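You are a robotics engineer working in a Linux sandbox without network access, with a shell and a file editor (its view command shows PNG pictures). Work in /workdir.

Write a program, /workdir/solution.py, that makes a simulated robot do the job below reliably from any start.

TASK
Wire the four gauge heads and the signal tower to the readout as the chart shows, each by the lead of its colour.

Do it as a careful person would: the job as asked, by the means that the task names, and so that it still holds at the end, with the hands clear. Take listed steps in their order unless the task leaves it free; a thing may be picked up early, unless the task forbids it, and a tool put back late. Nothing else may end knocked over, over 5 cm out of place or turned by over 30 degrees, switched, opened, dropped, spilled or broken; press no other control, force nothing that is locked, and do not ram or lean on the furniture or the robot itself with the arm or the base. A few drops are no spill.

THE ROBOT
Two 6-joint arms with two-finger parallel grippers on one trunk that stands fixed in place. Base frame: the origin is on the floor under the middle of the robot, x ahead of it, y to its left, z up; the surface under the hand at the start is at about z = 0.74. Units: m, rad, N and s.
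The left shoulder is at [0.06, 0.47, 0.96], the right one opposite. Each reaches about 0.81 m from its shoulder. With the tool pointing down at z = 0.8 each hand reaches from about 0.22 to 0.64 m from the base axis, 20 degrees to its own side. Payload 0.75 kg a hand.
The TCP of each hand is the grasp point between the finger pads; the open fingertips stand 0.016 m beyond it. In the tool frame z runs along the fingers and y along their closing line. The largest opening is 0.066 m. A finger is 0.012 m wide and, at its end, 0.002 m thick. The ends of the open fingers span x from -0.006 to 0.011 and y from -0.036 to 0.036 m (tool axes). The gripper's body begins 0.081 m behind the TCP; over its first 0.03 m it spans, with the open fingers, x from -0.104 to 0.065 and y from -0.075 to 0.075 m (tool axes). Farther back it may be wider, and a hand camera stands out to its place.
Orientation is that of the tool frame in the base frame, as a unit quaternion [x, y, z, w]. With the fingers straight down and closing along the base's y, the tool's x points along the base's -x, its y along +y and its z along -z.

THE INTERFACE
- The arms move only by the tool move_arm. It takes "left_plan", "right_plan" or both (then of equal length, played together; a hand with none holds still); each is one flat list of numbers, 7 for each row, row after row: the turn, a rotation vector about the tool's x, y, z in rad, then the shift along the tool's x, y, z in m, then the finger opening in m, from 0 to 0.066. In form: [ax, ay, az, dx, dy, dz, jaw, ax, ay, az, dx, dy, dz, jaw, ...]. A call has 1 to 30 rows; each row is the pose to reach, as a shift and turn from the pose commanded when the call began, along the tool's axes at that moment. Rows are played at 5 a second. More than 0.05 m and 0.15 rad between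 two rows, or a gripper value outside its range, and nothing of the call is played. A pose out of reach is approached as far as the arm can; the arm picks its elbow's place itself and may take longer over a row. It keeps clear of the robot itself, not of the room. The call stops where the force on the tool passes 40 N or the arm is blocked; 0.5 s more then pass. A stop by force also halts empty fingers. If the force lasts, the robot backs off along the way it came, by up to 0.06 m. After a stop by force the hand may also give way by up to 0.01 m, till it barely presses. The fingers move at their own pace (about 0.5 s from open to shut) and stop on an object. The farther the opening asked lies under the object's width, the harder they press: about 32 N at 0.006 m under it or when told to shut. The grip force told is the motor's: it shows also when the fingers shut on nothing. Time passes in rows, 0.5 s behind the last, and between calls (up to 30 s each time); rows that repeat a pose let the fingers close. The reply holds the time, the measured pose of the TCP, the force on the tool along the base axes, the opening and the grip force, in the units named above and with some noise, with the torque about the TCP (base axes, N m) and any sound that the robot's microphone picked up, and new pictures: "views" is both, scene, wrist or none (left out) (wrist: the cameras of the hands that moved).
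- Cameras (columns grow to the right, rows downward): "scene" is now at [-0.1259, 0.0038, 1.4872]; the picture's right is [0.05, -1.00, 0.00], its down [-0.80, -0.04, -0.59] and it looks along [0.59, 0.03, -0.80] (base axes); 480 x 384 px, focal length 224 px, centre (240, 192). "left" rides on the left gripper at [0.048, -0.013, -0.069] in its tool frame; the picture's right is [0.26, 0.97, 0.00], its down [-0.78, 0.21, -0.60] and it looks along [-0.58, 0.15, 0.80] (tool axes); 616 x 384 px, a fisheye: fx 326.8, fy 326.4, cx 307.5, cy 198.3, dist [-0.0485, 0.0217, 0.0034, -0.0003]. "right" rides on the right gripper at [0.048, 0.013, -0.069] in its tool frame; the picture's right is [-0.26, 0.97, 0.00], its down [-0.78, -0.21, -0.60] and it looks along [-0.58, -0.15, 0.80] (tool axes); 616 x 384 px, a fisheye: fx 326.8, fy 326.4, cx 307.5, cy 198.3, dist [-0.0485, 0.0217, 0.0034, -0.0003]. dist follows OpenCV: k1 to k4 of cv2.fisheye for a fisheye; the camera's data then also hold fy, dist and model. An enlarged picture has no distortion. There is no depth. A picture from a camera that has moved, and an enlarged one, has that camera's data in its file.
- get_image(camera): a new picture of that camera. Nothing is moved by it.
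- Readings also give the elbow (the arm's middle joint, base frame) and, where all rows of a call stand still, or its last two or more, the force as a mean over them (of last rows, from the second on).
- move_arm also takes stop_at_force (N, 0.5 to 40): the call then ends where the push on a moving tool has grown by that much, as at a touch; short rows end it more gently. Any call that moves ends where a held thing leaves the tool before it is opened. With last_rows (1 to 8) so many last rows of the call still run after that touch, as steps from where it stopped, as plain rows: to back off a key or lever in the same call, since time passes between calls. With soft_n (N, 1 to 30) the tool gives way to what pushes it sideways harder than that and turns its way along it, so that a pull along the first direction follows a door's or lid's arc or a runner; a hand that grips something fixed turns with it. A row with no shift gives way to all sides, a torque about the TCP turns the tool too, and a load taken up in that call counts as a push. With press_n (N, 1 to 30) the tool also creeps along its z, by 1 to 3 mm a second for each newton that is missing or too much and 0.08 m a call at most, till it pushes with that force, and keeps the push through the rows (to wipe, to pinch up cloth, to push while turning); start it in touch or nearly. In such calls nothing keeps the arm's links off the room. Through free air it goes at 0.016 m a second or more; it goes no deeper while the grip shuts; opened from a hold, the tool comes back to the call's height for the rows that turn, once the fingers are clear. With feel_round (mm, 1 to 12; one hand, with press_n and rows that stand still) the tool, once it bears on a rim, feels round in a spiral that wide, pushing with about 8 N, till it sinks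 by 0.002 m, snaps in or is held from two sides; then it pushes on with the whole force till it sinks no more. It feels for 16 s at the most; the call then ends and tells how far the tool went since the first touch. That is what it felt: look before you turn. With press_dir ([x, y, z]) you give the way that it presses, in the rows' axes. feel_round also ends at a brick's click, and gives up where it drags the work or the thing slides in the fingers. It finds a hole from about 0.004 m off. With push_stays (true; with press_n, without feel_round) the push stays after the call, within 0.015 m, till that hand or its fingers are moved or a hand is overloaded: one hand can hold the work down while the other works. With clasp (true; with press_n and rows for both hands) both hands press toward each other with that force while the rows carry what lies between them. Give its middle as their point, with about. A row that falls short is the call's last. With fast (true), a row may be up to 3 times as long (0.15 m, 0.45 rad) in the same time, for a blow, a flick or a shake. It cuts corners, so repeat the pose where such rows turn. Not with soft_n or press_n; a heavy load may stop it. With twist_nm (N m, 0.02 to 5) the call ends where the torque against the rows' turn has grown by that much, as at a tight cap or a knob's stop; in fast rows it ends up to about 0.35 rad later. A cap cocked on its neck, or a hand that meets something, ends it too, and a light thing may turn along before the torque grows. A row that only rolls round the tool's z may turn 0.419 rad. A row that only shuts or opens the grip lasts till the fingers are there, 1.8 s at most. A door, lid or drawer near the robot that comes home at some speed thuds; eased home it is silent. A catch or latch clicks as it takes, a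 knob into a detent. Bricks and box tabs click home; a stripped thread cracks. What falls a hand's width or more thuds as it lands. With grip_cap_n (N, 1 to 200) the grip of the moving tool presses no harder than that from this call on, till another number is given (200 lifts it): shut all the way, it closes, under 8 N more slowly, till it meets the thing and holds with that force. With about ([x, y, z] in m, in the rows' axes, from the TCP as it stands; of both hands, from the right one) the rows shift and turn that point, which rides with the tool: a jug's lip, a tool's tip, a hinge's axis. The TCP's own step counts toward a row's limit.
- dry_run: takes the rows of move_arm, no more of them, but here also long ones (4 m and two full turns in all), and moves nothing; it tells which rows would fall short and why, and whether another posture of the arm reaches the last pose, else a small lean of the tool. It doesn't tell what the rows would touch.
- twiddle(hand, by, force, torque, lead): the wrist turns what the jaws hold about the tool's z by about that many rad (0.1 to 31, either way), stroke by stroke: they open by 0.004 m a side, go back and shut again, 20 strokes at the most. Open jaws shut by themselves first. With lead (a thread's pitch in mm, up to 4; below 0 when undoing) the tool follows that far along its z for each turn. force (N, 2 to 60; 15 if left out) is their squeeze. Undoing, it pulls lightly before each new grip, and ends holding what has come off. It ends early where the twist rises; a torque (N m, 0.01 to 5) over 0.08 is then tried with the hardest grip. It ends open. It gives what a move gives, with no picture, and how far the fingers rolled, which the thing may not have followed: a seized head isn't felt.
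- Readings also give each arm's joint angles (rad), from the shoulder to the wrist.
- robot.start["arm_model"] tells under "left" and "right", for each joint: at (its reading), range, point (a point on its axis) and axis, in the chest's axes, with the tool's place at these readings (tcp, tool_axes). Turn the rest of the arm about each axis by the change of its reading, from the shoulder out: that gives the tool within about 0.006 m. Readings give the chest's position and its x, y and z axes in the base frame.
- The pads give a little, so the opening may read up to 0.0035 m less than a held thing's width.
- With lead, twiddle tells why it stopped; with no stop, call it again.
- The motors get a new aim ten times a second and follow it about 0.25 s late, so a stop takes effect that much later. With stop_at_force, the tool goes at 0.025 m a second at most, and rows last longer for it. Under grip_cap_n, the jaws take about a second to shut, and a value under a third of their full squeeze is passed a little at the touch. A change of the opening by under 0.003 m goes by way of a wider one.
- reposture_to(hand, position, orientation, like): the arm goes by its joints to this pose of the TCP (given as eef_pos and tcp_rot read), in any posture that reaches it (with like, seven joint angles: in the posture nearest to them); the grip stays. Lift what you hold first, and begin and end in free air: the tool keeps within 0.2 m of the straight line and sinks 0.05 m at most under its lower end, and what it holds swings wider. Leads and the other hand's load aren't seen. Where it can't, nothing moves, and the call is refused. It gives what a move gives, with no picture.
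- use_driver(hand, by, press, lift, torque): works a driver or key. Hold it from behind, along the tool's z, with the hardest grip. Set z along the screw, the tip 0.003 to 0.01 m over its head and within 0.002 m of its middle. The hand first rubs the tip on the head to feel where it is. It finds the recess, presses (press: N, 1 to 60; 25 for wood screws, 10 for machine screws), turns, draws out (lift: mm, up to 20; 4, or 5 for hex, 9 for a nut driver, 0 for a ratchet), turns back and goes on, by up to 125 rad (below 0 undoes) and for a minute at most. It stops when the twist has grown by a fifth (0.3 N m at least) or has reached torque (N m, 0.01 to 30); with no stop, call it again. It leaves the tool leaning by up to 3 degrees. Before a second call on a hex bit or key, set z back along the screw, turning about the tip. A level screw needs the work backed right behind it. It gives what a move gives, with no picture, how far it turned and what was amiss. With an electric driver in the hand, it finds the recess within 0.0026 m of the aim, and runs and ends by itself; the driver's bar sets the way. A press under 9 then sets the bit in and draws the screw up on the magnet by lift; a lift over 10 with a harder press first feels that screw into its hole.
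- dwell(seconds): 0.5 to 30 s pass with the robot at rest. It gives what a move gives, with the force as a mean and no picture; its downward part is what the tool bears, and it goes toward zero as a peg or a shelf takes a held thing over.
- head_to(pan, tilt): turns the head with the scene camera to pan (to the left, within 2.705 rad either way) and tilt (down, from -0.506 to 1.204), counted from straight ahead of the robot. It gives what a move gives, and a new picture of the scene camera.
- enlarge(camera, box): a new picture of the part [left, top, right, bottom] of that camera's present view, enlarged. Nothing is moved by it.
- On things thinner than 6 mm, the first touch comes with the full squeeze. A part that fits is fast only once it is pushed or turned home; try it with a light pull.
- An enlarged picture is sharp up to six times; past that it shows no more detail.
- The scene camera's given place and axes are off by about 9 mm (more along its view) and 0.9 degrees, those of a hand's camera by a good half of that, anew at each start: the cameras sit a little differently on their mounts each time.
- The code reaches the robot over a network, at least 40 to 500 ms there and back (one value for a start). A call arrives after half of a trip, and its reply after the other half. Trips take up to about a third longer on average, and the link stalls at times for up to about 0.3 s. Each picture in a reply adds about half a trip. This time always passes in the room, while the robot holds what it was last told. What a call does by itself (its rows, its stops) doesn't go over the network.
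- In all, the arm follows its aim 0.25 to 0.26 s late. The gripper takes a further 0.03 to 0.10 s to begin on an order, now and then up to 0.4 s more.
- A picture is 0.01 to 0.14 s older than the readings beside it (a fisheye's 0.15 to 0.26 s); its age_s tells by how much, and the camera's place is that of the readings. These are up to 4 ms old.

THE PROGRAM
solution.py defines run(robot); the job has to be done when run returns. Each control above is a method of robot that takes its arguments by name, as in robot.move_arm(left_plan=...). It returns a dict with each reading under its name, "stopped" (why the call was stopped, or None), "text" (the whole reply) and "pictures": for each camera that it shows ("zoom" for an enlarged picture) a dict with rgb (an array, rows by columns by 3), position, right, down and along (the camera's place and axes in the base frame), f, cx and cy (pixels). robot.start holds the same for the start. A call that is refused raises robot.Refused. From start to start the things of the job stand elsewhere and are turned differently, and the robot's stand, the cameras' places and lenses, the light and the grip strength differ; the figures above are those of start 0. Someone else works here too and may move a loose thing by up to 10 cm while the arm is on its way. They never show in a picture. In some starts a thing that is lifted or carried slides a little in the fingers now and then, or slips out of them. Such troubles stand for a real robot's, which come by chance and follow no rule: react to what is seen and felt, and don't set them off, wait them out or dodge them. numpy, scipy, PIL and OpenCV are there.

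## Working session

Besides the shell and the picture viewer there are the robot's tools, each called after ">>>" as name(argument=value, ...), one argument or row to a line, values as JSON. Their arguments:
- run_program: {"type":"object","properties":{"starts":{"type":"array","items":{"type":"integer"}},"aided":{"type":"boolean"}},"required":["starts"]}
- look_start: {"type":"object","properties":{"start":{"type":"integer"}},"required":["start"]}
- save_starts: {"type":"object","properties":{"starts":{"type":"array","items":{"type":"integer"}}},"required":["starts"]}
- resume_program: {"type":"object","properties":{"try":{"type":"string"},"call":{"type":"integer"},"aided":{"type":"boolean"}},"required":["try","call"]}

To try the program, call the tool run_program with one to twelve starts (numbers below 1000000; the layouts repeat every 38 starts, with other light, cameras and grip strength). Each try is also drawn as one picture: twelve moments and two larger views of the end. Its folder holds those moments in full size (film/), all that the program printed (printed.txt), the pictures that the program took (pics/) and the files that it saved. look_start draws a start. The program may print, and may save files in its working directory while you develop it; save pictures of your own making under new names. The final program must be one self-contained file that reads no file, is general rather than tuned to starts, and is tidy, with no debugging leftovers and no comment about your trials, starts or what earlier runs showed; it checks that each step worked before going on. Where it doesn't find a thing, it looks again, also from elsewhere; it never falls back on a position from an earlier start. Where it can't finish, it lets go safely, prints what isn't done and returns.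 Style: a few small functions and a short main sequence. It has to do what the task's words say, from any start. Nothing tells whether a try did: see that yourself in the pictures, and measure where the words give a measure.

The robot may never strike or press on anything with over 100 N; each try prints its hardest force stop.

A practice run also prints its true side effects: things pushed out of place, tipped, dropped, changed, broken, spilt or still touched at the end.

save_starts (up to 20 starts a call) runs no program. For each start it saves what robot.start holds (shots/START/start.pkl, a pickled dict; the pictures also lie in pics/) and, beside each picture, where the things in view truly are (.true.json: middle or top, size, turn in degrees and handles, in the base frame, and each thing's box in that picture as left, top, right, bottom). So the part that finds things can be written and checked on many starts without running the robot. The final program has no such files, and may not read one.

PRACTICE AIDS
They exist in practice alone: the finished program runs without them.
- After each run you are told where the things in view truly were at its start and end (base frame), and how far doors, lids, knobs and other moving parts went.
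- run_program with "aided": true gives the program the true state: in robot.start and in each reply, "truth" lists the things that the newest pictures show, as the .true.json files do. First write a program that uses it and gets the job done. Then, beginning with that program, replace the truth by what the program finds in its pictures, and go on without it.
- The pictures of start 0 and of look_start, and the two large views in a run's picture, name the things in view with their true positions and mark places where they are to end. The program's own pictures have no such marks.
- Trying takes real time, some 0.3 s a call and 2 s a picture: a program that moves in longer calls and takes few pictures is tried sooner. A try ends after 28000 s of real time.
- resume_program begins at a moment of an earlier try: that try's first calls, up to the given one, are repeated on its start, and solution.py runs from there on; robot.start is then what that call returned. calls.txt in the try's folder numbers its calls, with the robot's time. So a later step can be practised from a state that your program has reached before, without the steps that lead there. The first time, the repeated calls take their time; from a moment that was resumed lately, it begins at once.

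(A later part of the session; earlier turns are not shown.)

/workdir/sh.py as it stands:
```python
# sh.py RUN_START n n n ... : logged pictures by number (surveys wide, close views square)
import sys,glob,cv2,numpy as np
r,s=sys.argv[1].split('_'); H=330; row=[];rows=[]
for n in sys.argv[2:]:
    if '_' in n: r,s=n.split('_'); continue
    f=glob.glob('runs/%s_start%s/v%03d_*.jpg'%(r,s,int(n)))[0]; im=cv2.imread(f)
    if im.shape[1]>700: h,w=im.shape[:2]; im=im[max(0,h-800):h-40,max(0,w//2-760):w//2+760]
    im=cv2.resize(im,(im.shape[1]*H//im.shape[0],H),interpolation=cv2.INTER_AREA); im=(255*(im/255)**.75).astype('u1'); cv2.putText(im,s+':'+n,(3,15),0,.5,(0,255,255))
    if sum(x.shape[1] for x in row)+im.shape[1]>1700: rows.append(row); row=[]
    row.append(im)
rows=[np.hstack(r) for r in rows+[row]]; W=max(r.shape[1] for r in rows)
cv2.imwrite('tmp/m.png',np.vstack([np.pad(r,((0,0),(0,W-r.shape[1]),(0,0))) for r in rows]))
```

```bash
cd /workdir && cat src/a_geometry.py src/c_arm.py src/i_main.py
```

```text
"""Wires the gauge heads and the signal tower to the readout as the chart shows.

Poses are 4x4 matrices in the base frame. A socket's frame lies in its mouth, x pointing
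inward. A plug's frame lies in its front face, x along the pin, so the two coincide once the
plug is home. A hand's frame lies between the fingertips, x away from its camera, z up the fingers.
"""
import itertools
import random
import re
from collections.abc import Callable
from contextlib import suppress
from dataclasses import dataclass, replace
from functools import cache

import cv2
import numpy as np
from scipy.optimize import least_squares, linear_sum_assignment
from scipy.spatial.transform import Rotation

TABLE_Z = 0.74
SOCKET_Z = TABLE_Z + 0.03
PIN, BODY, BOOT, CABLE = 0.013, 0.028, 0.010, 0.45
PLUG_RADIUS, PORT_PITCH = 0.00735, 0.046
PORT_RING = ((0.0091, -1),)                # (radius, +1 if lighter inside) on the readout
HEAD_RING = ((0.0086, 1), (0.0064, -1))    # the same on a gauge head or the tower
HUES = {"red": 0, "yellow": 48, "green": 135, "blue": 218}
COLOURS = (*HUES, "black")
BLANK = (0, 255, 255)                      # a colour that nothing on the bench has

# Shapes are boxes, each (low corner, high corner) in the frame of the socket.
READOUT_SHAPE = ((0, -0.125, -0.03), (0.12, 0.125, 0.09))
PLUG_SHAPE = ((-0.05, -0.008, -0.008), (0, 0.008, 0.008))
LEAD_SHAPE = ((-0.08, -0.004, -0.03), (0, 0.004, 0.004))
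LOW_HEAD = [((0, -0.044, -0.03), (0.089, 0.044, 0.04)), ((0.02, -0.04, 0), (0.07, 0.04, 0.064)),
            ((0.037, -0.008, 0), (0.053, 0.008, 0.085))]
TALL_HEAD = LOW_HEAD[:2] + [((0.022, -0.021, 0), (0.088, 0.021, 0.118))]
HEAD_MIDDLE = (0.045, 0, 0)
TOWER = [((0, -0.029, -0.03), (0.089, 0.029, 0.04)), ((0.027, -0.018, 0), (0.063, 0.018, 0.118))]


class Setback(Exception):
    """A step did not work; the job goes on from a fresh look."""


# ---------------------------------------------------------------- geometry

def frame(turn=(0, 0, 0), place=(0, 0, 0)):
    result = np.eye(4)
    result[:3, :3] = cv2.Rodrigues(np.asarray(turn, float))[0]
    result[:3, 3] = place
    return result


def pose(x=0.0, y=0.0, z=0.0, yaw=0.0, roll=0.0, tilt=0.0):
    """Angles in degrees; a positive tilt raises the x axis."""
    turn = Rotation.from_euler("ZXY", [yaw, roll, -tilt], degrees=True)
    return frame(turn.as_rotvec(), (x, y, z))


def turn_of(matrix):
    return Rotation.from_matrix(matrix[:3, :3]).as_rotvec()


def yaw_of(matrix):
    return np.degrees(np.arctan2(matrix[1, 0], matrix[0, 0]))


def apply(matrix, points):
    return np.asarray(points) @ matrix[:3, :3].T + matrix[:3, 3]


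def distance(a, b):
    return np.linalg.norm(a[:3, 3] - b[:3, 3])


def unit(vectors):
    return vectors / (np.linalg.norm(vectors, axis=-1, keepdims=True) + 1e-12)


def lattice(xs, ys, zs=(0.0,)):
    return np.array(list(itertools.product(xs, ys, zs)), float)


def circles(*sections):
    """Points on circles about the x axis, each given as (x, radius)."""
    angles = np.linspace(0, 2 * np.pi, 72, endpoint=False)
    return np.vstack([np.stack([np.full(72, x), r * np.cos(angles), r * np.sin(angles)], 1)
                      for x, r in sections])


def levelled(matrix):
    return pose(*matrix[:3, 3], yaw_of(matrix))


def middle_of(plug):
    return apply(plug, (-BODY / 2, 0, 0))


def between(start, end, step):
    """Evenly spaced poses after start, up to end."""
    turn, shift = turn_of(inverse(start) @ end), (inverse(start) @ end)[:3, 3]
    count = int(max(np.linalg.norm(shift) / step, np.linalg.norm(turn) / 0.14)) + 1
    return [start @ frame(turn * k / count, shift * k / count) for k in range(1, count + 1)]


def clearance(points, boxes):
    """The least distance from points to boxes, each (pose, low corner, high corner); below 0 inside."""
    least, columns = np.inf, np.reshape(points, (-1, 3)).T.copy()
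    for at, low, high in boxes:
        local = at[:3, :3].T @ (columns - at[:3, 3:])
        beyond = np.maximum(np.reshape(low, (3, 1)) - local, local - np.reshape(high, (3, 1)))
        gaps = np.linalg.norm(np.maximum(beyond, 0), axis=0) + np.minimum(beyond.max(0), 0)
        least = np.minimum(least, gaps.reshape(np.shape(points)[:-1]).min(-1))
    return least


inverse = np.linalg.inv


# ---------------------------------------------------------------- an arm

FINGERTIP = frame((0, np.pi, 0), (0.0075, 0, 0.0165))      # the hand's frame in the tool's
STICTION = np.array([3.5, 12, 7, 4, 4, 2]) * 1e-3           # rad that a joint trails its aim
STIFFNESS = np.array([66, 200, 235, 52, 110, 9])            # N m a rad
REACH = 0.6                                                 # from the shoulder to the wrist
WIDE, AJAR, SHUT = 0.066, 0.029, 0.0


@cache
def hand_points(opening):
    """Points on the fingers, the gripper's body, its cameras and the wrist."""
    parts = [lattice((-0.012, 0.025), np.linspace(-0.075, 0.075, 11), (0.09, 0.118)),
             lattice((0.045, 0.065, 0.085, 0.105), (-0.025, 0, 0.025), (0.115, 0.155)),
             lattice((-0.058, -0.041), (-0.027, 0, 0.027), (0.08, 0.105)),
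             lattice((-0.035, 0.035), (-0.035, 0.035), (0.16, 0.2, 0.25))]
    for height in (0, 0.008, 0.016, 0.025, 0.035, 0.045, 0.055, 0.065, 0.078):
        grown = min(height, 0.065)
        side = opening / 2 + 0.002 + 0.28 * grown
        parts.append(lattice(np.linspace(-0.31 * grown, 0.009 + 0.41 * grown, 4), (-side, side), (height,)))
    return np.vstack(parts)


class Arm:
    """An arm with soft joints whose readings are off by errors that calibration finds."""

    def __init__(self, robot, side):
        model, chest = robot.start["arm_model"][side], np.array(robot.start["chest position"])
        axes, points, self.rest, self.limits = (np.delete(model[key], 2, 0)
                                                for key in ("axis", "point", "at", "range"))
        self.axes, self.points = unit(axes), points + chest
        self.tool_at_rest = frame(turn_of(np.transpose(model["tool_axes"])), model["tcp"] + chest)
        self.robot, self.side, self.sign = robot, side, 1 if side == "left" else -1
        self.popped = False                                  # a plug was heard coming out
        self.take(robot.start)
        self.aim, self.aim_known, self.jaw = self.tool, True, WIDE
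        self.mount = inverse(self.tool @ FINGERTIP) @ given_pose(robot.start["pictures"][side])
        self.fingers = None                                  # where the open fingers show in its camera
        self.errors = np.zeros(12)                           # joint offsets, base shift, camera turn
        self.lags = np.array([-STICTION, STICTION])          # when turning back, and forth

    def chain(self, angles):
        """The tool's pose at these angles, and its Jacobian."""
        link, axes, points = np.eye(4), [], []
        for axis, point, angle in zip(self.axes, self.points, angles - self.rest):
            axes.append(link[:3, :3] @ axis)
            points.append(apply(link, point))
            joint = frame(axis * angle)
            joint[:3, 3] = point - joint[:3, :3] @ point
            link = link @ joint
        tool = link @ self.tool_at_rest
        return tool, np.hstack([axes, np.cross(axes, tool[:3, 3] - points)]).T

    def unchain(self, goal, angles):
        for _ in range(25):
            tool, jacobian = self.chain(angles)
            miss = np.r_[turn_of(goal[:3, :3] @ tool[:3, :3].T), goal[:3, 3] - tool[:3, 3]]
            if np.abs(miss).max() < 1e-5:
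                break
            step = np.linalg.solve(jacobian.T @ jacobian + 1e-5 * np.eye(6), jacobian.T @ miss)
            angles = angles + step * min(1, 0.5 / np.abs(step).max())
        return angles

    def hand_at(self, angles):
        return frame(place=self.errors[6:9]) @ self.chain(angles + self.errors[:6])[0] @ FINGERTIP

    def camera_at(self, angles):
        return self.hand_at(angles) @ frame(self.errors[9:]) @ self.mount

    def angles_for(self, hand, near):
        tool = frame(place=-self.errors[6:9]) @ hand @ inverse(FINGERTIP)
        return self.unchain(tool, near + self.errors[:6]) - self.errors[:6]

    def strain(self, angles, push):
        """How far each joint gives when the fingertips push with that force."""
        tool, jacobian = self.chain(angles + self.errors[:6])
        return jacobian.T @ np.r_[np.cross(tool[:3, :3] @ FINGERTIP[:3, 3], push), push] / STIFFNESS

    def wrist(self, hand):
        """The way from the shoulder to the wrist."""
        return apply(hand, (0.0075, 0, 0.216)) - self.points[1] - self.errors[6:9]

    def within_reach(self, hand):
        wrist = self.wrist(hand)
        return frame(place=unit(wrist) * min(0, REACH - np.linalg.norm(wrist))) @ hand

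    def torque(self, point, push):
        """What a push asks of the first joint, which is soft and soon counts as blocked."""
        return abs(np.cross(point - self.points[0], push)[2])

    def posture(self, hand, spare=0.0):
        """Joint angles that put the hand there with so many rad to spare, or None."""
        wrist = self.wrist(hand)
        if not 0.12 < np.linalg.norm(wrist) < REACH + 0.02:
            return None
        heading = np.arctan2(wrist[1], wrist[0]) * self.axes[0, 2]
        angles = np.array([heading, 0.4, 1.2, 0, 1.3, 0])
        tool, jacobian = self.chain(angles)
        angles[5] = turn_of(hand @ inverse(tool @ FINGERTIP)) @ jacobian[:3, 5]
        angles = (self.angles_for(hand, angles) + np.pi) % (2 * np.pi) - np.pi
        room = min(*angles - self.limits[:, 0], *self.limits[:, 1] - angles,
                   angles[2] - 0.17, 2.08 - abs(angles[3]), (angles[4] - 0.04) / 2, (3.06 - abs(angles[5])) / 2)
        return angles if room > 0.03 + spare and distance(self.hand_at(angles), hand) < 0.001 else None

    @property
    def hand(self):
        return self.hand_at(self.angles)

    def take(self, reply):
        self.tool = frame(Rotation.from_quat(reply[self.side + "_tcp_rot"]).as_rotvec(),
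                          reply[self.side + "_eef_pos"])
        self.angles = self.unchain(self.tool, np.delete(reply[self.side + "_joint angles"], 2))
        self.opening, self.force = reply[self.side + "_opening"], np.array(reply[self.side + "_force"])
        self.clicked = bool(re.search("heard:.*(snap|click)", reply.get("text", "")))
        self.popped |= bool(re.search("heard:.*pop", reply.get("text", "")))

    def play(self, rows):
        plan = [float(value) for row in rows for value in (*turn_of(row), *row[:3, 3], self.jaw)]
        reply = self.robot.move_arm(**{self.side + "_plan": plan})
        self.take(reply)
        self.aim = frame(turn_of(self.aim @ rows[-1]), apply(self.aim, rows[-1][:3, 3]))
        if reply["stopped"] or re.search("commanded pose is now|out of reach", reply["text"]):
            self.aim, self.aim_known = self.tool, False
            raise Setback(f"the {self.side} arm fell short ({reply['stopped'] or 'out of reach'})")

    def renew_aim(self):
        """In free air: commands the present pose outright, since rows count from the last command."""
        self.aim, self.aim_known = self.tool, True
        self.take(self.robot.reposture_to(
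            hand=self.side, position=self.aim[:3, 3].tolist(), like=np.insert(self.angles, 2, 0).tolist(),
            orientation=Rotation.from_matrix(self.aim[:3, :3]).as_quat().tolist()))

    def send(self, postures):
        """Aims the joints at each posture in turn."""
        aims = [self.aim]
        for angles in np.clip(postures, self.limits[:, 0] + 0.05, self.limits[:, 1] - 0.02):
            aims += between(aims[-1], self.chain(angles)[0], 0.048)
        aims = aims[1:] + aims[-1:]
        for first in range(0, len(aims), 30):
            self.play(inverse(self.aim) @ aims[first:first + 30])

    def follow(self, path, learn=0.0, push=(0, 0, 0)):
        """Moves the hand along poses; each joint is led by its lag, and by what a push asks of it."""
        postures = [self.angles]
        for hand in path:
            postures.append(self.angles_for(hand, postures[-1]))
        forth = np.clip((postures[-1] - postures[-2]) / 0.003 + 0.5, 0, 1)
        lead = self.lags[0] * (1 - forth) + self.lags[1] * forth + self.strain(postures[-1], push)
        self.send(np.array(postures[1:]) + lead)
        if self.aim_known and distance(self.hand, path[-1]) < 0.025:
            gain = learn * np.array([0.7, 1, 0.8, 0.5, 0.5, 0.5]) * np.where([forth < 0.25, forth > 0.75], 1, 0.4)
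            self.lags = np.sort(np.clip(self.lags + gain * (postures[-1] - self.angles), -0.04, 0.04), 0)

    def go(self, hand, learn=0.0):
        self.follow(between(self.hand, hand, 0.02), learn)

    def grip(self, opening):
        self.jaw = opening
        self.play([np.eye(4)] * 3)

    def shut(self):
        """Fingers that press on the bench are eased first."""
        if self.force[2] > 8:
            self.go(self.hand)
        self.grip(SHUT)

    def release(self):
        """Eases off and lets go."""
        if self.jaw == SHUT:
            self.go(self.hand)
            self.grip(min(self.opening + 0.016, WIDE))

    def look(self):
        return View(self.robot.get_image(camera=self.side)["pictures"][self.side], self.camera_at(self.angles))

    def look_at(self, point, width):
        """An enlarged picture, that many metres wide, round a point."""
        view = View(self.robot.start["pictures"][self.side], self.camera_at(self.angles))
        half = min(view.focal[0] * width / 2 / np.linalg.norm(point - view.camera[:3, 3]), 150)
        middle = np.clip(view.project(point), half, np.array(view.rgb.shape[1::-1]) - half)
        reply = self.robot.enlarge(camera=self.side, box=np.r_[middle - half, middle + half].round().tolist())
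        return View(reply["pictures"]["zoom"], view.camera)


# ---------------------------------------------------------------- the job

MOST_STEPS = 50


def move_plug(bench):
    """Makes the next move of the first lead that has one; a lead that keeps failing waits till last."""
    for colour in sorted(lead_order(bench), key=lambda colour: bench.failures(colour) // PATIENCE):
        search_plugs(bench, colour)
        if move := choose_move(bench, colour):
            carry_out(bench, move)
            return True
    return False


def wire(bench):
    """One step at a time, each after a fresh look; a lead that is begun is finished before a head is moved."""
    for _ in range(MOST_STEPS):
        bench.survey()
        search_heads(bench)
        begun = any(len(bench.empty(colour)) == 1 for colour in COLOURS)
        if not any(step(bench) for step in ((move_plug, make_room) if begun else (make_room, move_plug))):
            return


def report(bench):
    for colour in COLOURS:
        count = sum(socket.done for socket in bench.sockets if socket.colour == colour)
        if count < 2:
            print(f"Not done: the {colour} lead is plugged in at {count} of its 2 ends.")


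def run(robot):
    bench = Bench(robot)
    for _ in range(3):
        try:
            if not any(socket.colour for socket in bench.sockets):
                read_station(bench)
            wire(bench)
            break
        except (Setback, robot.Refused) as setback:
            print(f"Beginning anew: {setback}.")
            for arm in bench.arms:
                withdraw(bench, arm)
    report(bench)
```

```bash
cd /workdir && cat src/e_bench.py src/f_plan.py
```

```text
# ---------------------------------------------------------------- the bench

PLATFORM = (np.eye(4), (-0.3, -0.8, 0.6), (0.18, 0.8, 0.835))           # on which the arms stand
BRINK = (np.eye(4), (0, -0.8, 0.7), (0.236, 0.8, TABLE_Z - 0.007))      # the gap before the bench
CLEAR_PLUG = 1.6                                                        # what a plug in full view scores


class Bench:
    """The arms, the sockets and what the scene camera last saw."""

    def __init__(self, robot):
        self.robot = robot
        self.arms = [Arm(robot, "left"), Arm(robot, "right")]
        self.overview = robot.head_to(pan=0, tilt=0.9)["pictures"]["scene"]
        self.camera_error = np.zeros(6)
        self.ports, self.heads, self.plugs = [], [], []
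        self.readout = self.view = self.top = None
        self.courses = {}            # where each lead lay before the first plug went in
        self.in_vain = []            # the moves that left their socket empty

    @property
    def camera(self):
        return given_pose(self.overview) @ frame(*np.split(self.camera_error, 2))

    @property
    def sockets(self):
        return self.ports + self.heads

    def empty(self, colour):
        return [socket for socket in self.sockets if socket.colour == colour and not socket.done]

    def loose(self, colour):
        return [plug for plug in self.plugs if plug.colour == colour]

    def failures(self, colour):
        return sum(move.plug.colour == colour for move in self.in_vain)

    def devices(self, moved=()):
        """Boxes round the devices; moved gives the poses of those heads that are to stand elsewhere."""
        places = {head: head.at for head in self.heads} | dict(moved)
        boxes = [(at, *box) for head, at in places.items() for box in head.shape]
        return boxes if self.readout is None else [(self.readout, *READOUT_SHAPE), *boxes]

    def obstacles(self, moved=()):
        return [PLATFORM, BRINK, *self.devices(moved), *((s.at, *PLUG_SHAPE) for s in self.sockets if s.done)]

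    def photograph(self, far_point):
        """A sharp picture of the bench up to a point, put together from enlargements."""
        self.overview = self.robot.get_image(camera="scene")["pictures"]["scene"]
        whole, tile = View(self.overview, self.camera), np.array([80, 64])
        corners = whole.project([(0.2, 0.5, TABLE_Z), (0.2, -0.5, TABLE_Z), far_point])
        counts = np.ceil(np.ptp(corners, axis=0) / tile).astype(int)
        first = np.array([corners[:2, 0].mean(), corners[:2, 1].mean()]) - counts * tile * (0.5, 1)
        first = np.clip(first.astype(int), 0, whole.rgb.shape[1::-1] - counts * tile)
        pictures, tiles = [], []
        for left, top in first + lattice(*map(range, counts))[:, :2].astype(int) * tile:
            box = np.r_[left, top, (left, top) + tile]
            pictures.append(self.robot.enlarge(camera="scene", box=box.tolist())["pictures"]["zoom"])
            rgb = pictures[-1]["rgb"].astype(np.float32)
            small = cv2.resize(rgb, tile, interpolation=cv2.INTER_AREA).sum(2) + 1
            gains = whole.rgb[box[1]:box[3], box[0]:box[2]].sum(2) / small
            tiles.append(rgb * np.median(gains[small >= small.mean()]))
        rgb = np.hstack([np.vstack(column) for column in np.split(np.array(tiles), counts[0])])
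        return View({**pictures[0], "rgb": rgb}, self.camera)

    def travel(self, arm, goal, lowest=0.9, load=np.zeros((0, 3))):
        """Takes the hand to a pose by the shortest way that keeps clear of things."""
        start, last = arm.hand, arm.posture(goal)
        if last is None:
            raise Setback(f"out of the {arm.side} arm's reach")
        points, boxes = np.vstack([hand_points(max(arm.opening, arm.jaw)), load]), self.obstacles()
        turns = [arm.hand_at(angles) for angles in np.linspace(arm.angles, last, 9)]
        turning = 8 * max(np.linalg.norm(turn_of(inverse(a) @ b)) for a, b in zip(turns, turns[1:]))
        step = 0.03 if len(load) else 0.044

        def way(height, back):
            up, over = (frame(place=(0, 0, max(0, height - end[2, 3]))) @ end for end in (start, goal))
            leave, arrive = up[:3, 3] - (back, 0, 0), over[:3, 3] - back * levelled(goal)[:3, 0]
            count = int(max(np.linalg.norm(arrive - leave) / step, turning / 0.125)) + 2
            across = [frame(turn_of(arm.hand_at(angles)), place) for angles, place
                      in zip(np.linspace(arm.angles, last, count), np.linspace(leave, arrive, count))]
            stops = [start, *map(arm.within_reach, (up, *across, over)), goal]
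            return [hand for a, b in zip(stops, stops[1:]) if np.abs(a - b).max() > 1e-3
                    for hand in between(a, b, step)] or [goal]

        def cost(path):
            crowding = sum(max(0, 1 - clearance(apply(hand, points), boxes) / 0.015) ** 3 for hand in path)
            return crowding + sum(distance(a, b) for a, b in zip([start] + path, path))

        arm.follow(min((way(lowest + rise, back) for rise in (0, 0.03, 0.06, 0.1, 0.14)
                        for back in (0, 0.04, 0.09)), key=cost), learn=0.8)
        if distance(arm.hand, goal) > (0.025 if arm.aim_known else 0.1):
            raise Setback(f"the {arm.side} hand did not arrive")

    def park(self, arm):
        self.travel(arm, pose(0.28, 0.5 * arm.sign, 1.03), 0.93)
        if not arm.aim_known:
            arm.renew_aim()

    def tour(self, arm, hands, until=bool):
        """Halts at each of those poses that the hand can safely take, then parks it."""
        arm.jaw = WIDE
        for hand in hands:
            free = clearance(apply(hand, hand_points(WIDE)), self.obstacles()) > 0.025
            if not until() and free and arm.posture(hand, 0.045) is not None:
                self.travel(arm, hand, 0.88)
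                yield arm.angles
        self.park(arm)

    def align_ports(self, seen):
        """Places the readout and all its sockets by those that were seen."""
        sides = {port: PORT_PITCH * ((len(self.ports) - 1) / 2 - k) for k, port in enumerate(self.ports)}
        self.readout = levelled(facing(seen[0], seen[-1])) @ pose(y=-(sides[seen[0]] + sides[seen[-1]]) / 2)
        for port, side in sides.items():
            port.at = self.readout @ pose(y=side)

    def recognise(self, found):
        """Takes sockets that were seen empty for known ones, by label and place; returns the others."""
        def score(new, old):
            apart = distance(new.at, old.at)
            if new.ring is not old.ring or apart > 0.15:
                return 0
            return old.named_in(new.label) + 0.5 * (apart < (0.04 if old.lost else 0.02)) - apart

        scores = np.array([[score(new, old) for old in self.sockets] for new in found]).reshape(-1, len(self.sockets))
        seen = {self.sockets[old]: found[new] for new, old in zip(*linear_sum_assignment(scores, maximize=True))
                if scores[new, old] > 0.66}
        for socket, sight in seen.items():
            socket.at, socket.done, socket.lost = sight.at, False, False
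        if seen.keys() & self.ports:
            self.align_ports([port for port in self.ports if port in seen])
        return [sight for sight in found if sight not in seen.values()]

    def survey(self):
        """Looks where the sockets and the loose plugs are now, and which sockets are empty."""
        self.view = self.photograph((max(s.at[0, 3] for s in self.sockets) + 0.03, 0, SOCKET_Z + 0.04))
        for head in self.heads:
            if head.done:
                head.lost = not see_seated(self.view, head) and any(arm.popped for arm in self.arms)
        for arm in self.arms:
            arm.popped = False
        self.recognise(find_sockets(self.view))
        self.plugs = []
        self.top = self.note_plugs(self.view)
        if not any(socket.done for socket in self.sockets):
            self.courses |= {colour: course(self.loose(colour)) for colour in COLOURS if len(self.loose(colour)) == 2}

    def note_plugs(self, view, colours=COLOURS, least_score=CLEAR_PLUG):
        """A plug that scores less than a clear one has to show its outline, and may lie at the very brink."""
        lenient = least_score < CLEAR_PLUG
        top = TopView(view, [PLATFORM, *self.devices()] + [BRINK] * (not lenient))
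        for colour in filter(self.empty, colours):
            for guess in top.plugs(colour, least_score):
                known = [(s.at, 0.026) for s in self.sockets if s.done and s.colour == colour]
                known += [(plug.at, 0.014) for plug in self.loose(colour)]
                fresh = all(np.linalg.norm(middle_of(guess) - view.on_level(view.project(middle_of(at)), guess[2, 3]))
                            > reach for at, reach in known)
                if fresh and len(known) < 2 and clearance(middle_of(guess)[None], self.devices()) > 0.002:
                    at, found = fit_plug(view, colour, guess, (0, 0, 0.06, 0.0015, 0.0015, 0))
                    if found > 0.4 or not lenient:
                        self.plugs.append(Plug(at, colour, top))
        return top


def assign_colours(bench, chart):
    for end, sockets in enumerate((bench.heads, bench.ports)):
        scores = [[word_match(chart[colour][end], socket.label) if colour in chart else 0.6
                   for colour in COLOURS] for socket in sockets]
        for k, colour in zip(*linear_sum_assignment(scores, maximize=True)):
            sockets[k].colour, sockets[k].word = COLOURS[colour], chart.get(COLOURS[colour], (None, None))[end]


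def search_heads(bench):
    """Looks with the hand cameras for the sockets of heads that the scene camera does not show."""
    def complete():
        return sum(not head.lost for head in bench.heads) >= len(COLOURS)

    lost = [head.at for head in bench.heads if head.lost]
    for arm in sorted(bench.arms, key=lambda arm: -arm.sign * (lost[0][1, 3] if lost else -1)):
        own = sorted((head for head in bench.heads if arm.sign * (head.at - bench.readout)[1, 3] > 0),
                     key=lambda head: -arm.sign * head.at[1, 3])
        places = lost + [head.at @ pose(x, y) for x, y in ((0.12, 0), (0, 0.11), (0, -0.11)) for head in own]
        hands = [place @ pose(yaw=yaw * arm.sign) @ pose(-0.11, 0, 0.155, tilt=22)
                 for place in places for yaw in (-45, -20, 40)]
        if not complete():
            for _ in bench.tour(arm, hands, until=complete):
                found = find_sockets(arm.look_at(apply(arm.hand, (0.045, 0, -0.185)), 0.24))
                fresh = [socket for socket in bench.recognise([s for s in found if s.ring is HEAD_RING])
                         if clearance(apply(socket.at, [HEAD_MIDDLE]), bench.devices()) > 0.02]
                bench.heads += fresh[:len(COLOURS) - len(bench.heads)]
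    for head in bench.heads:
        head.lost = False


def search_chart(bench, chart):
    """Reads further rows of the chart with the hand cameras."""
    for arm in bench.arms:
        hands = [bench.readout @ pose(-0.03, side * arm.sign, 0.27, -100 * side * arm.sign, 0, 55)
                 for side in (0.05, 0.15)]
        if len(chart) < len(COLOURS) - 1:
            for _ in bench.tour(arm, hands):
                view = arm.look_at(apply(bench.readout, (0.2, 0, 0.16)), 0.4)
                chart = read_chart(view, bench.readout) | chart
    return chart


def search_plugs(bench, colour):
    """Looks along the bench's edge and the devices with the hand cameras; in the end a half-covered plug will do."""
    def complete():
        return len(bench.loose(colour)) >= len(bench.empty(colour))

    shown = (bench.top.maps[colour] * bench.top.inland)[:, :350].sum(1) + 1e-6
    near = TopView.CORNER[1] + np.average(np.arange(len(shown)), weights=shown) / 1000
    arms, views = sorted(bench.arms, key=lambda arm: -arm.sign * near), [bench.view]
    for (x, z), arm in itertools.product(((0.255, 0.9), (0.45, 0.97)), arms):
        hands = [pose(x, y * arm.sign, z, -90 * arm.sign)
                 for y in sorted((0.08, 0.2, 0.32, 0.44, 0.56), key=lambda y: abs(y - 0.05 - arm.sign * near))]
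        if not complete():
            for _ in bench.tour(arm, hands, until=complete):
                views.append(arm.look())
                views[-1].rgb[arm.fingers] = BLANK
                bench.note_plugs(views[-1])
    for least_score, view in itertools.product((1.4, 1.15), views):
        if not bench.loose(colour):
            bench.note_plugs(view, [colour], least_score)


def read_station(bench):
    """Finds the sockets, and from the chart which colour of lead each is to get."""
    for arm in bench.arms:
        bench.park(arm)
    view = bench.photograph((0.85, 0, 1.05))
    sockets = find_sockets(view)
    bench.ports, bench.heads = find_ports(view, sockets), [s for s in sockets if s.ring is HEAD_RING]
    if len(bench.ports) != len(COLOURS) or not bench.heads:
        raise Setback("the readout's sockets are not all in view")
    calibrate(bench)
    bench.align_ports(bench.ports)
    view.camera = bench.camera
    chart = search_chart(bench, read_chart(view, bench.readout))
    if len(chart) < len(COLOURS) - 1:
        raise Setback("the chart could not be read")
    search_heads(bench)
    assign_colours(bench, chart)
    bench.heads = [head for head in bench.heads if head.colour]
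    for head in bench.heads:
        head.origin = head.at.copy()


# ---------------------------------------------------------------- choosing what to do next

STANDOFF, CABLE_STEP, CLICK_FORCE = 0.014, 0.007, 10
PLUG_POINTS = lattice((PIN, 0, -0.015, -0.03, -0.045), (-0.006, 0.006), (-0.007,))
FINGER_ROOM = lattice(np.linspace(-0.024, -0.006, 7), (-0.016, -0.012, 0.012, 0.016))
# The hand's poses in the plug's frame, each with what it costs: for plugging in, and for shifting.
GRIPS = [(abs(tilt - 23) / 20, pose(-back, 0, -0.0044, tilt=tilt))
         for tilt, back in ((23, 0.02), (15, 0.021), (29, 0.019), (36, 0.018))]
ANY_GRIPS = [(cost + (yaw > 0), pose(-BODY / 2, yaw=yaw) @ pose(BODY / 2) @ grip) for yaw in (0, 180)
             for cost, grip in GRIPS + [(1, pose(-0.018, 0, -0.0044))]]


@dataclass(eq=False)
class Hold:
    """How an arm holds a plug at one place; at is the plug's frame there, rolled with the hand."""
    cost: float
    arm: Arm
    grip: np.ndarray
    at: np.ndarray
    roll: float


@dataclass(eq=False)
class Move:
    """What is done with a plug next, on its way to a socket: connect, reseat, hand_over or tug."""
    cost: float
    action: Callable
    plug: Plug
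    pick: Hold
    place: Hold
    socket: Socket
    arrived: bool = False          # the plug got as far as the socket's mouth


def holds(arms, grips, at, approach, rolls, boxes, opening=AJAR):
    """For each grip and arm, the best lean round a frame's x axis with which the hand fits there."""
    steps = np.array([[at @ frame((np.radians(roll), 0, 0)) @ step for step in approach] for roll in rolls])
    boxes = [box for box in boxes if clearance(at[None, :3, 3], [box]) < 0.2]
    for cost, grip in grips:
        hands = steps @ grip
        points = hand_points(opening) @ hands[..., :3, :3].swapaxes(2, 3) + hands[..., None, :3, 3]
        rooms = np.broadcast_to(clearance(points.reshape(len(rolls), -1, 3), boxes), len(rolls))
        costs = cost + 3 * ramp(rooms, 0.012, 0) ** 2 + (np.array(rolls) / max(*rolls, 1)) ** 2
        for arm in arms:
            for k in np.argsort(costs):
                if rooms[k] > 0.001 and all(arm.posture(hand, 0.045) is not None for hand in hands[k]):
                    stretch = ramp(np.linalg.norm(arm.wrist(hands[k, 0])), REACH - 0.018, REACH - 0.004)
                    yield Hold(costs[k] + 2 * stretch, arm, grip, at @ pose(roll=rolls[k]), rolls[k])
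                    break


def cheapest(options):
    return min(options, key=lambda option: option.cost, default=None)


def bench_holds(arms, grips, at, boxes):
    return holds(arms, grips, at, (pose(), pose(z=0.045)), range(-24, 25, 8), boxes)


def socket_holds(arms, at, boxes):
    approach = (pose(-0.004), pose(-PIN - STANDOFF))
    if clearance(apply(at @ approach[1], PLUG_POINTS), boxes) > 0.001:
        for hold in holds(arms, GRIPS, at, approach, range(-48, 49, 8), boxes):
            hold.cost += 4 * ramp(hold.arm.torque(at[:3, 3], CLICK_FORCE * at[:3, 0]), 5.1, 6.1)
            yield hold


def tangle(plug):
    """How much other leads lie on a plug, or where the fingers come down beside it."""
    top = plug.top
    total = top.mean(top.clutter, plug.at, FINGER_ROOM)
    for colour in set(COLOURS) - {plug.colour}:
        rear = -0.025 if colour == "black" else -0.045
        total += 2 * top.mean(top.maps[colour], plug.at, lattice(np.linspace(rear, 0.012, 20), (-0.002, 0, 0.002)))
        total += top.mean(top.maps[colour], plug.at, FINGER_ROOM * (1, 0.65, 1)) * (colour != "black")
    return total


def curve_between(a, b, length):
    """A smooth curve of that length, seen from above, that leaves both frames backward."""
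    t = np.linspace(0, 1, 30)
    weights = np.transpose([(1 - t) ** 3, 3 * t * (1 - t) ** 2, 3 * t ** 2 * (1 - t), t ** 3])
    curves = [weights @ np.vstack([apply(a, ends), apply(b, ends[::-1])])[:, :2]
              for bulge in np.arange(0.01, 0.36, 0.005) for ends in [lattice((0, -bulge), (0,))]]
    return min(np.float32(curves), key=lambda curve: abs(cv2.arcLength(curve, False) - length))


def route(bench, colour):
    """Roughly the curve in which a lead lies once both its ends are in."""
    a, b = ([socket.at @ pose(-BODY - BOOT) for socket in bench.sockets if socket.colour == colour] * 2)[:2]
    return curve_between(a, b, CABLE)


def underfoot(socket, plugs, reach):
    """How many of these plugs lie where a lead that leaves the socket comes down."""
    return sum(ramp(distance(plug.at, socket.at @ pose(-0.04)), reach, reach / 2) for plug in plugs)


def hindrance(bench, colour):
    """How much a lead, once it is in, would lie on the other leads' plugs and before their sockets."""
    curve, others = route(bench, colour), [plug for plug in bench.plugs if plug.colour != colour]
    plugs = [cv2.pointPolygonTest(curve, middle_of(plug.at)[:2], True) for plug in others]
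    sockets = [cv2.pointPolygonTest(curve, apply(socket.at, (-0.03, 0, 0))[:2], True)
               for socket in bench.sockets if socket.colour != colour and not socket.done]
    tautness = np.linalg.norm(curve[0] - curve[-1]) / CABLE
    return (tautness * (ramp(np.array(plugs), -0.08, -0.01).sum() + ramp(np.abs(sockets), 0.04, 0.02).sum())
            + sum(underfoot(socket, others, 0.12) for socket in bench.empty(colour)))


def stopover(bench, move):
    """A free place on the bench where one hand can lay the plug for the one that plugs it in."""
    boxes, around = bench.obstacles(), lattice(np.linspace(-0.045, 0.025, 24), np.linspace(-0.025, 0.025, 17))
    anchors = [s.at @ pose(-0.05) for s in bench.sockets if s.done and s.colour == move.plug.colour]

    def cost(spot):
        turn = np.linalg.norm(turn_of(inverse(move.plug.at) @ spot))
        return (12 * (1 - bench.top.mean(bench.top.bare, spot, around)) + 0.4 * turn
                + 2 * distance(spot, move.plug.at) + 4 * abs(spot[1, 3] - move.socket.at[1, 3]))

    spots = [pose(x, y, TABLE_Z + PLUG_RADIUS, yaw) for x, y, yaw
             in lattice(np.arange(0.28, 0.5, 0.03), np.arange(-0.42, 0.43, 0.03), range(-90, 91, 30))]
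    spots = [spot for spot in spots if 0.04 < distance(spot, move.plug.at) < 0.45
             and all(distance(spot, anchor) < 0.7 * CABLE for anchor in anchors)]
    for spot in sorted(spots, key=cost):
        if clearance(apply(spot, PLUG_POINTS), boxes) > 0.05:
            approach = (pose(), pose(0.015, 0, 0.045))
            ways = [cheapest(holds([hold.arm], [(0, hold.grip)], spot, approach, (0, -8, 8), boxes))
                    for hold in (move.pick, move.place)]
            if all(ways):
                return ways[0]
    return None


def cable_of(plug):
    """Frames along the cable that leaves a plug, x pointing back to the plug."""
    def shown(at):
        return top.mean(top.maps[plug.colour], at, lattice(np.linspace(-0.024, -0.002, 12), (-0.001, 0.001)))

    top, at = plug.top, plug.at @ pose(-BODY - BOOT)
    while shown(at := max((at @ pose(yaw=yaw) for yaw in range(-30, 31, 5)), key=shown)) > 0.15:
        at = at @ pose(-CABLE_STEP)
        yield at


def course(plugs):
    """Points over a loose lead: as far as it shows from either plug, and bridged where it is hidden.

    A lead that looks too long from above is raised over something; then only its ends count.
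    """
    steps = int(0.8 * CABLE / CABLE_STEP)
    short, long = sorted(([plug.at @ pose(-BODY - BOOT), *list(itertools.islice(cable_of(plug), steps))[:-2]]
                          for plug in plugs), key=len)
    short = short[:steps // 2]
    long = long[:steps - len(short)]
    hidden = CABLE - CABLE_STEP * (len(short) + len(long) - 2)
    points = [*curve_between(short[-1], long[-1], hidden), *(at[:2, 3] for at in short + long)]
    if distance(short[-1], long[-1]) > hidden:
        points = [plug.at[:2, 3] for plug in plugs]
    return np.insert(points, 2, SOCKET_Z, 1)


def tugs(bench, plug):
    """Moves that draw a plug by its cable out of where it lies."""
    boxes, top = bench.obstacles(), plug.top
    for at in itertools.islice(cable_of(plug), 0, 16, 2):
        pick = cheapest(bench_holds(bench.arms, ANY_GRIPS, at @ pose(z=-0.005), boxes))
        for yaw, length in itertools.product((-50, -25, 0, 25, 50), (0.05, 0.07, 0.09) if pick else ()):
            shift = frame(place=-length * (at @ pose(yaw=yaw))[:3, 0])
            place = cheapest(holds([pick.arm], [(0, pick.grip)], shift @ at, [pose()], (0, -16, 16), boxes))
            if place:
                cramp = ramp(clearance(apply(shift @ plug.at, PLUG_POINTS), boxes), 0.06, 0.01)
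                clutter = tangle(Plug(shift @ plug.at, plug.colour, top)) + top.mean(top.clutter, at, FINGER_ROOM)
                clutter += 0.5 * ramp(top.mean(top.maps[plug.colour], at, lattice((-0.02, -0.014), (0,))), 0.6, 0.2)
                cost = 3.5 + (pick.cost + place.cost) / 2 + 8 * clutter + 3 * cramp + abs(yaw) / 80
                yield Move(cost + 5 * distance(at, plug.at), tug, plug, pick, place, bench.empty(plug.colour)[0])


def plug_moves(bench, plug, ways):
    """All moves for one plug; ways holds for each empty socket how a hand fits there."""
    picks = list(bench_holds(bench.arms, ANY_GRIPS, plug.at, bench.obstacles()))
    others = [other for other in bench.plugs if other is not plug]
    costs = {socket: 4 * distance(plug.at, socket.at) + 3 * underfoot(socket, others, 0.08)
             for socket in ways if ways[socket]}
    for socket, cost in costs.items():
        for pick, place in itertools.product(picks, ways[socket]):
            direct = pick.arm is place.arm and np.allclose(pick.grip, place.grip)
            yield Move(cost + 16 * tangle(plug) + pick.cost + place.cost + 2.5 * (not direct),
                       connect if direct else hand_over, plug, pick, place, socket)
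    for move in tugs(bench, plug) if costs else ():
        move.cost += min(cost + cheapest(ways[socket]).cost for socket, cost in costs.items())
        yield move


def reseats(bench, ways):
    """Moves for a plug that was left in its socket without a click."""
    for socket in ways.keys() & {move.socket for move in bench.in_vain if move.arrived}:
        at, found = fit_plug(bench.view, socket.colour, socket.at @ pose(-0.003), (0, 0, 0.05, 0.004, 0.002, 0))
        for hold in ways[socket] if found > 0.45 else ():
            yield Move(hold.cost - 6, reseat, Plug(at, socket.colour, bench.top), hold, hold, socket)


def repetition(move, earlier):
    """How much a move is like an earlier one that left its socket empty."""
    if earlier.arrived and move.socket is earlier.socket:
        return 2 if move.action is tug else (
            0.5 + (move.place.arm is earlier.place.arm) + 0.5 * (move.place.grip is earlier.place.grip))
    if earlier.arrived or move.plug.colour != earlier.plug.colour or move.action is not earlier.action:
        return 0
    return (0.5 * (move.socket is earlier.socket) + 0.5 * (move.pick.arm is earlier.pick.arm)
            + 0.5 * (move.pick.grip is earlier.pick.grip) + 1.5 * (distance(move.pick.at, earlier.pick.at) < 0.01)
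            + 1.0 * (move.action is not connect))


def lead_order(bench):
    """The colours still to do: a lead that is begun comes first, then what hinders least, from right to left."""
    def cost(colour):
        missing = max(len(bench.empty(colour)) - len(bench.loose(colour)), 0)
        away = any(straying(head, head.at) > 1.15 for head in bench.heads if head.colour == colour)
        rightness = [port.colour for port in bench.ports].index(colour)
        return (40 * len(bench.empty(colour)) + 14 * away + 3 * hindrance(bench, colour) - 1.7 * rightness
                + 5 * sum(map(tangle, bench.loose(colour))) + missing)

    return sorted(filter(bench.empty, COLOURS), key=cost)


def choose_move(bench, colour):
    """The best next move for one lead, or None."""
    ways = {socket: list(socket_holds(bench.arms, socket.at, bench.obstacles())) for socket in bench.empty(colour)}
    moves = [*reseats(bench, ways), *(move for plug in bench.loose(colour) for move in plug_moves(bench, plug, ways))]
    for move in moves:
        move.cost += sum(repetition(move, earlier) for earlier in bench.in_vain)
    stuck = set()
    for move in sorted(moves, key=lambda move: move.cost):
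        if move.action is not hand_over:
            return move
        if (move.plug, move.pick.arm, move.place.arm) not in stuck:
            stuck.add((move.plug, move.pick.arm, move.place.arm))
            move.place = stopover(bench, move)
            if move.place:
                return move
    return None
```

```bash
cd /workdir && cat mv2.sh seg.sh; ./mv2.sh 036_863526 | head -80
```

```text
#!/bin/bash
grep "MOVE\|PRINT\|HOME\|SHOVE\|SURVEY\|CAUGHT\|pop\|ENTER False" runs/${1/_/_start}/out.txt | awk -F'[][]' -v a=${2:-0} -v b=${3:-9999} '$2>=a && $2<=b' | sed -E 's/grip \([^)]* y(-?[0-9]+)\.0 r-?0.0 t(-?[0-9]+)\.0\)/g\1,\2/; s/ (747.3|770.0) / /g; s/ t-?0\.0\)/)/g; s/ r-?0\.0\)/)/g; s/([0-9]{2})\.[0-9]([ )])/\1\2/g; s/SURVEY (v[0-9]+).*/\1/; s/PRINT Looking again: the//; s/ +/ /g; s/\[[0-9]+\] ENTER False.*/x/; s/\[[0-9]+\] MOVE//' | cut -c1-150 | sed -z -E 's/(v[0-9]+|x)\n/\1 /g'
#!/bin/bash
awk -F'[][]' -v a=$2 -v b=$3 '$2>=a && $2<=b' $1/out.txt | grep -v "TEXT move_arm \['stops so far[^']*'\]$" | sed -E 's/ +/ /g; s/\[ /[/g; s/ hand in plug/ hip/' | cut -c1-${4:-170}
[64] v003 [64] SHOVE red (460 -399 y-2.7) -> (515 -405 y4.8) 3 steps (-5.0 0.0 -10 y-0.0) trouble blue 0.0+0.0>0.0 yellow 0.0+0.0>0.0 green 0.8+0.0>0.0 red 25.0
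[100] v004 [100] SHOVE red (508 -404 y4.2) -> (460 -391 y4.2) 2 steps (-5.0 0.0 -10 y-0.0) trouble blue 0.0+0.0>0.0 yellow 0.0+0.0>0.0 green 0.5+0.0>0.0 red 8.1+
[129] v005  right black (470 -230 y102 r-16) g-0,15 connect (547 -182 y-0.0) costs 2.2 1.0 0.8 tangle 0.00
x [152] black plug cannot be pushed in as it is held.
[166] v018  right black (431 -244 y113) g-0,15 connect (624 -462 y15 r16) costs 2.2 0.5 0.5 tangle 0.00
[185] HOME black 2 right (0.3 -0.1 -0.1 y0.1 r16 t-0.3) True 1 [-14.8, -1.4, 3.7]
[198] v027  right black (486 -234 y91 r-16) g-0,15 connect (547 -182 y-0.0) costs 4.3 1.1 0.8 tangle 0.00
[217] HOME black 1 right (0.0 -0.5 -0.6 y-0.2 r0.1 t-0.4) True 1 [-13.1, -4.2, 2.7]
[230] v036  right green (304 -243 y112) g-0,23 connect (516 -284 y-7.3) costs 0.9 0.0 0.0 tangle 0.00
[255] HOME green 2 right (-0.7 -0.3 -0.5 y0.0 r-0.4 t-0.9) False 7 [-26.0, 1.7, 6.7]
[256] green plug did not click.
[270] v045  right green (314 -245 y111) g-0,23 connect (547 -136 y-0.0) costs 1.1 0.0 0.0 tangle 0.00
[289] HOME green 1 right (-0.3 -0.5 -0.9 y0.1 r-0.6 t-0.9) True 1 [-11.9, -3.7, 3.3]
[302] v054  right green (255 -261 y130) g-0,23 connect (516 -285 y-6.5) costs 4.9 0.0 0.0 tangle 0.11
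[327] HOME green 2 right (0.8 -0.4 -0.1 y-0.4 r-0.1 t-0.3) False 7 [-24.5, 1.3, 3.1]
[328] green plug did not click.
[342] v063  right green (265 -258 y127) g-0,29 connect (517 -285 y-6.9) costs 4.7 0.3 0.3 tangle 0.01
[367] HOME green 2 right (-0.3 -0.7 -0.0 y-0.2 r-0.5 t-0.2) False 7 [-23.8, 1.9, 4.3]
[368] green plug did not click.
[382] v072  right green (277 -257 y125) g-0,15 connect (518 -286 y-5.6 r-8.0) costs 6.7 0.4 0.5 tangle 0.02
[407] HOME green 2 right (-0.1 0.1 -1.1 y-0.3 r-8.4 t-0.8) False 7 [-28.0, -0.3, 6.4]
[408] green plug did not click.
[422] v081  right green (283 -257 y121) g-0,23 connect (518 -286 y-5.7) costs 8.1 0.0 0.0 tangle 0.01
[447] HOME green 2 right (-1.0 -0.4 0.2 y-0.4 r-0.7 t-0.7) False 7 [-25.7, 0.8, 4.3]
[448] green plug did not click.
[462] v090  right green (292 -257 y118) g-0,29 connect (519 -286 y-6.1) costs 9.9 0.3 0.3 tangle 0.03
[482] HOME green 2 right (-0.2 -0.7 -0.3 y-0.5 r-0.5 t-0.7) True 2 [-9.7, 2.0, 0.3]
[495] v099  right red (445 -52 y60) g-0,23 connect (547 -90 y-0.0) costs 1.9 0.0 0.0 tangle 0.09
[515] HOME red 1 right (-0.6 -0.3 -0.5 y0.1 r-0.0 t-0.8) True 2 [-13.6, -3.7, 2.1]
[528] v108  right red (407 -30 y60) g-0,23 connect (458 -390 y2.7 r-8.0) costs 2.9 0.0 0.0 tangle 0.09
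x [556] HOME red 2 right (0.4 0.0 0.4 y-0.0 r-8.1 t-0.5) True 3 [-12.0, -1.7, -1.4]
[569] v122  left yellow (386 95 y-82) g-0,23 connect (547 1.2 y-0.0 r-8.0) costs 1.3 0.0 0.5 tangle 0.00
[591] HOME yellow 1 left (1.0 0.9 -0.8 y1.0 r-7.8 t0.2) True 1 [-12.9, 7.4, 3.3]
[604] v134  left yellow (453 103 y-45 r16) g-0,23 connect (473 102 y15) costs 0.9 0.5 0.0 tangle 0.02
[629] HOME yellow 2 left (1.3 1.1 -0.6 y-0.5 r1.0 t-0.2) True 3 [-14.2, -0.3, 4.2]
[642] v146  left blue (345 111 y72) g-0,23 connect (502 248 y9.9) costs 5.4 0.0 0.0 tangle 0.29
[663] HOME blue 2 left (0.2 1.0 -0.4 y0.2 r-0.1 t-0.2) True 3 [-11.2, -0.3, 0.7]
[676] v155  left blue (285 67 742 y59 r8.0) g-0,23 tug (302 20 y59) costs 6.6 0.1 0.0 tangle 0.44
[685] fingers missed the blue cable.
[698] v156  right blue (322 114 y50) g-0,23 connect (547 -44 y0.5) costs 5.6 0.0 0.0 tangle 0.28
[715] PRINT Looking again: something holds the blue plug back.
[729] v165  right blue (293 106 y85) g-0,23 connect (547 -44 y0.4) costs 2.9 0.0 0.0 tangle 0.01
[749] HOME blue 1 right (1.1 -0.1 -0.9 y-0.0 r-0.6 t-0.4) True 2 [-15.9, -5.2, 1.7]
[762] v174 
```

```bash
cd /workdir && ./seg.sh runs/036_start863526 240 258 200; python3 sh.py 036_863526 40 41 42 43 44
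```

```text
[240] go r 2 (309.9 -261.0 780.9 y111.2 r0.0 t24.7) err [0.2 -0.7 -3.1] F [0.5, 0.2, -2.6] 0.0134 
[241] plug v039_green.jpg (303.7 -243.0 783.0 y111.0 r0.5 t1.0) d (-0.2 -0.7 0.4 y-0.0 r-0.0 t-0.4) f 0.74 hip (-19.8 0.7 -5.0 y0.0 r-0.0 t23.4)
[242] go r 21 (469.6 -278.2 765.0 y-7.3 r-0.0 t23.4) err [-1.8 -2. -0.9] F [1.3, 0.4, 1.8] 0.0134 
[243] plug v040_green.jpg (487.4 -283.3 768.9 y-6.8 r-0.4 t-0.1) d (-0.1 0.2 -0.1 y0.6 r-0.0 t0.1) f 0.78 hip (-19.8 0.7 -4.9 y-0.5 r-0.0 t23.4)
[243] ring2 v041_ring.jpg (516.8 -284.7 768.9 y-7.2 r0.0 t-0.0) d (0.8 0.3 -1.1 y0.2 r0.0 t-0.0) f 0.60
[243] ring2 v042_ring.jpg (517.0 -284.8 768.7 y-7.0 r0.0 t-0.0) d (1.1 0.2 -1.3 y0.3 r0.0 t-0.0) f 0.60
[244] go r 1 (473.6 -279.3 764.4 y-7.5 r-0.0 t23.4) err [-1.6 -0.9 -1.8] F [-3.1, -2.0, 1.0] 0.0134 
[245] plug v043_green.jpg (491.6 -283.3 767.4 y-6.7 r-0.4 t-0.3) d (-0.0 0.0 0.1 y-0.0 r0.0 t0.1) f 0.76 hip (-19.8 0.7 -4.9 y-0.5 r-0.0 t23.3)
[245] ring2 v044_ring.jpg (517.0 -285.1 768.8 y-6.9 r0.0 t-0.0) d (0.0 -0.3 0.1 y0.1 r0.0 t-0.0) f 0.64
[246] go r 1 (477.6 -280.2 764.5 y-7.4 r-0.0 t23.3) err [-1.2 -1.2 -0.8] F [-3.2, -1.6, 1.2] 0.0134 
[247] go r 1 (481.6 -280.7 764.5 y-7.4 r-0.0 t23.3) err [-0.3 -0.1 -0. ] F [-3.2, -2.2, 0.7] 0.0134 
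[248] go r 6 (492.5 -282.0 764.5 y-7.4 r-0.0 t23.3) err [-3.6 0.5 -0.5] F [-7.3, -2.4, 3.4] 0.0134 
[248] ENTER True (-8.6 -0.4 -0.1 y0.2 r-0.3 t-0.5)
[249] go r 2 (497.4 -282.6 764.0 y-7.2 r-0.3 t22.8) err [-2.4 0.5 -0.3] F [-17.2, -1.6, 6.8] 0.0134 push 7
[250] go r 2 (497.4 -282.6 764.0 y-7.2 r-0.3 t22.8) err [-1.8 0.4 -0.2] F [-17.4, -1.4, 5.8] 0.0134 push 10
[251] go r 2 (497.4 -282.6 764.0 y-7.2 r-0.3 t22.8) err [-1.3 0.3 -0.2] F [-17.1, -0.6, 3.8] 0.0134 push 12
[252] go r 2 (497.4 -282.6 764.0 y-7.2 r-0.3 t22.8) err [-1. 0.3 -0.4] F [-20.7, -0.3, 8.3] 0.0134 push 14
[253] go r 2 (497.4 -282.6 764.0 y-7.2 r-0.3 t22.8) err [-1. 0.5 -0.2] F [-22.0, 0.9, 4.8] 0.0134 push 16
[254] go r 2 (497.4 -282.6 764.0 y-7.2 r-0.3 t22.8) err [-0.9 0.3 -0.3] F [-22.7, 0.5, 6.5] 0.0134 push 18
[255] go r 2 (497.4 -282.6 764.0 y-7.2 r-0.3 t22.8) err [-0.7 0.2 -0.3] F [-26.0, 1.7, 6.7] 0.0134 push 21
[255] HOME green 2 right (-0.7 -0.3 -0.5 y0.0 r-0.4 t-0.9) False 7 [-26.0, 1.7, 6.7]
[256] go r 2 (470.7 -278.8 763.9 y-7.4 r-0.0 t23.3) err [0.6 1. -1.7] F [2.8, 2.1, -2.1] 0.0134 
[256] PRINT Looking again: the green plug did not click.
[257] go r 22 (312.6 -262.1 745.0 y112.5 r0.0 t23.0) err [4.6 1.2 1.7] F [0.5, 0.2, 2.3] 0.0134 
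[258] go r 1 (317.2 -261.0 746.7 y112.5 r-0.8 t23.0) err [0.2 -1.4 -0.7] F [-0.4, -0.1, -0.4] 0.0134 
```

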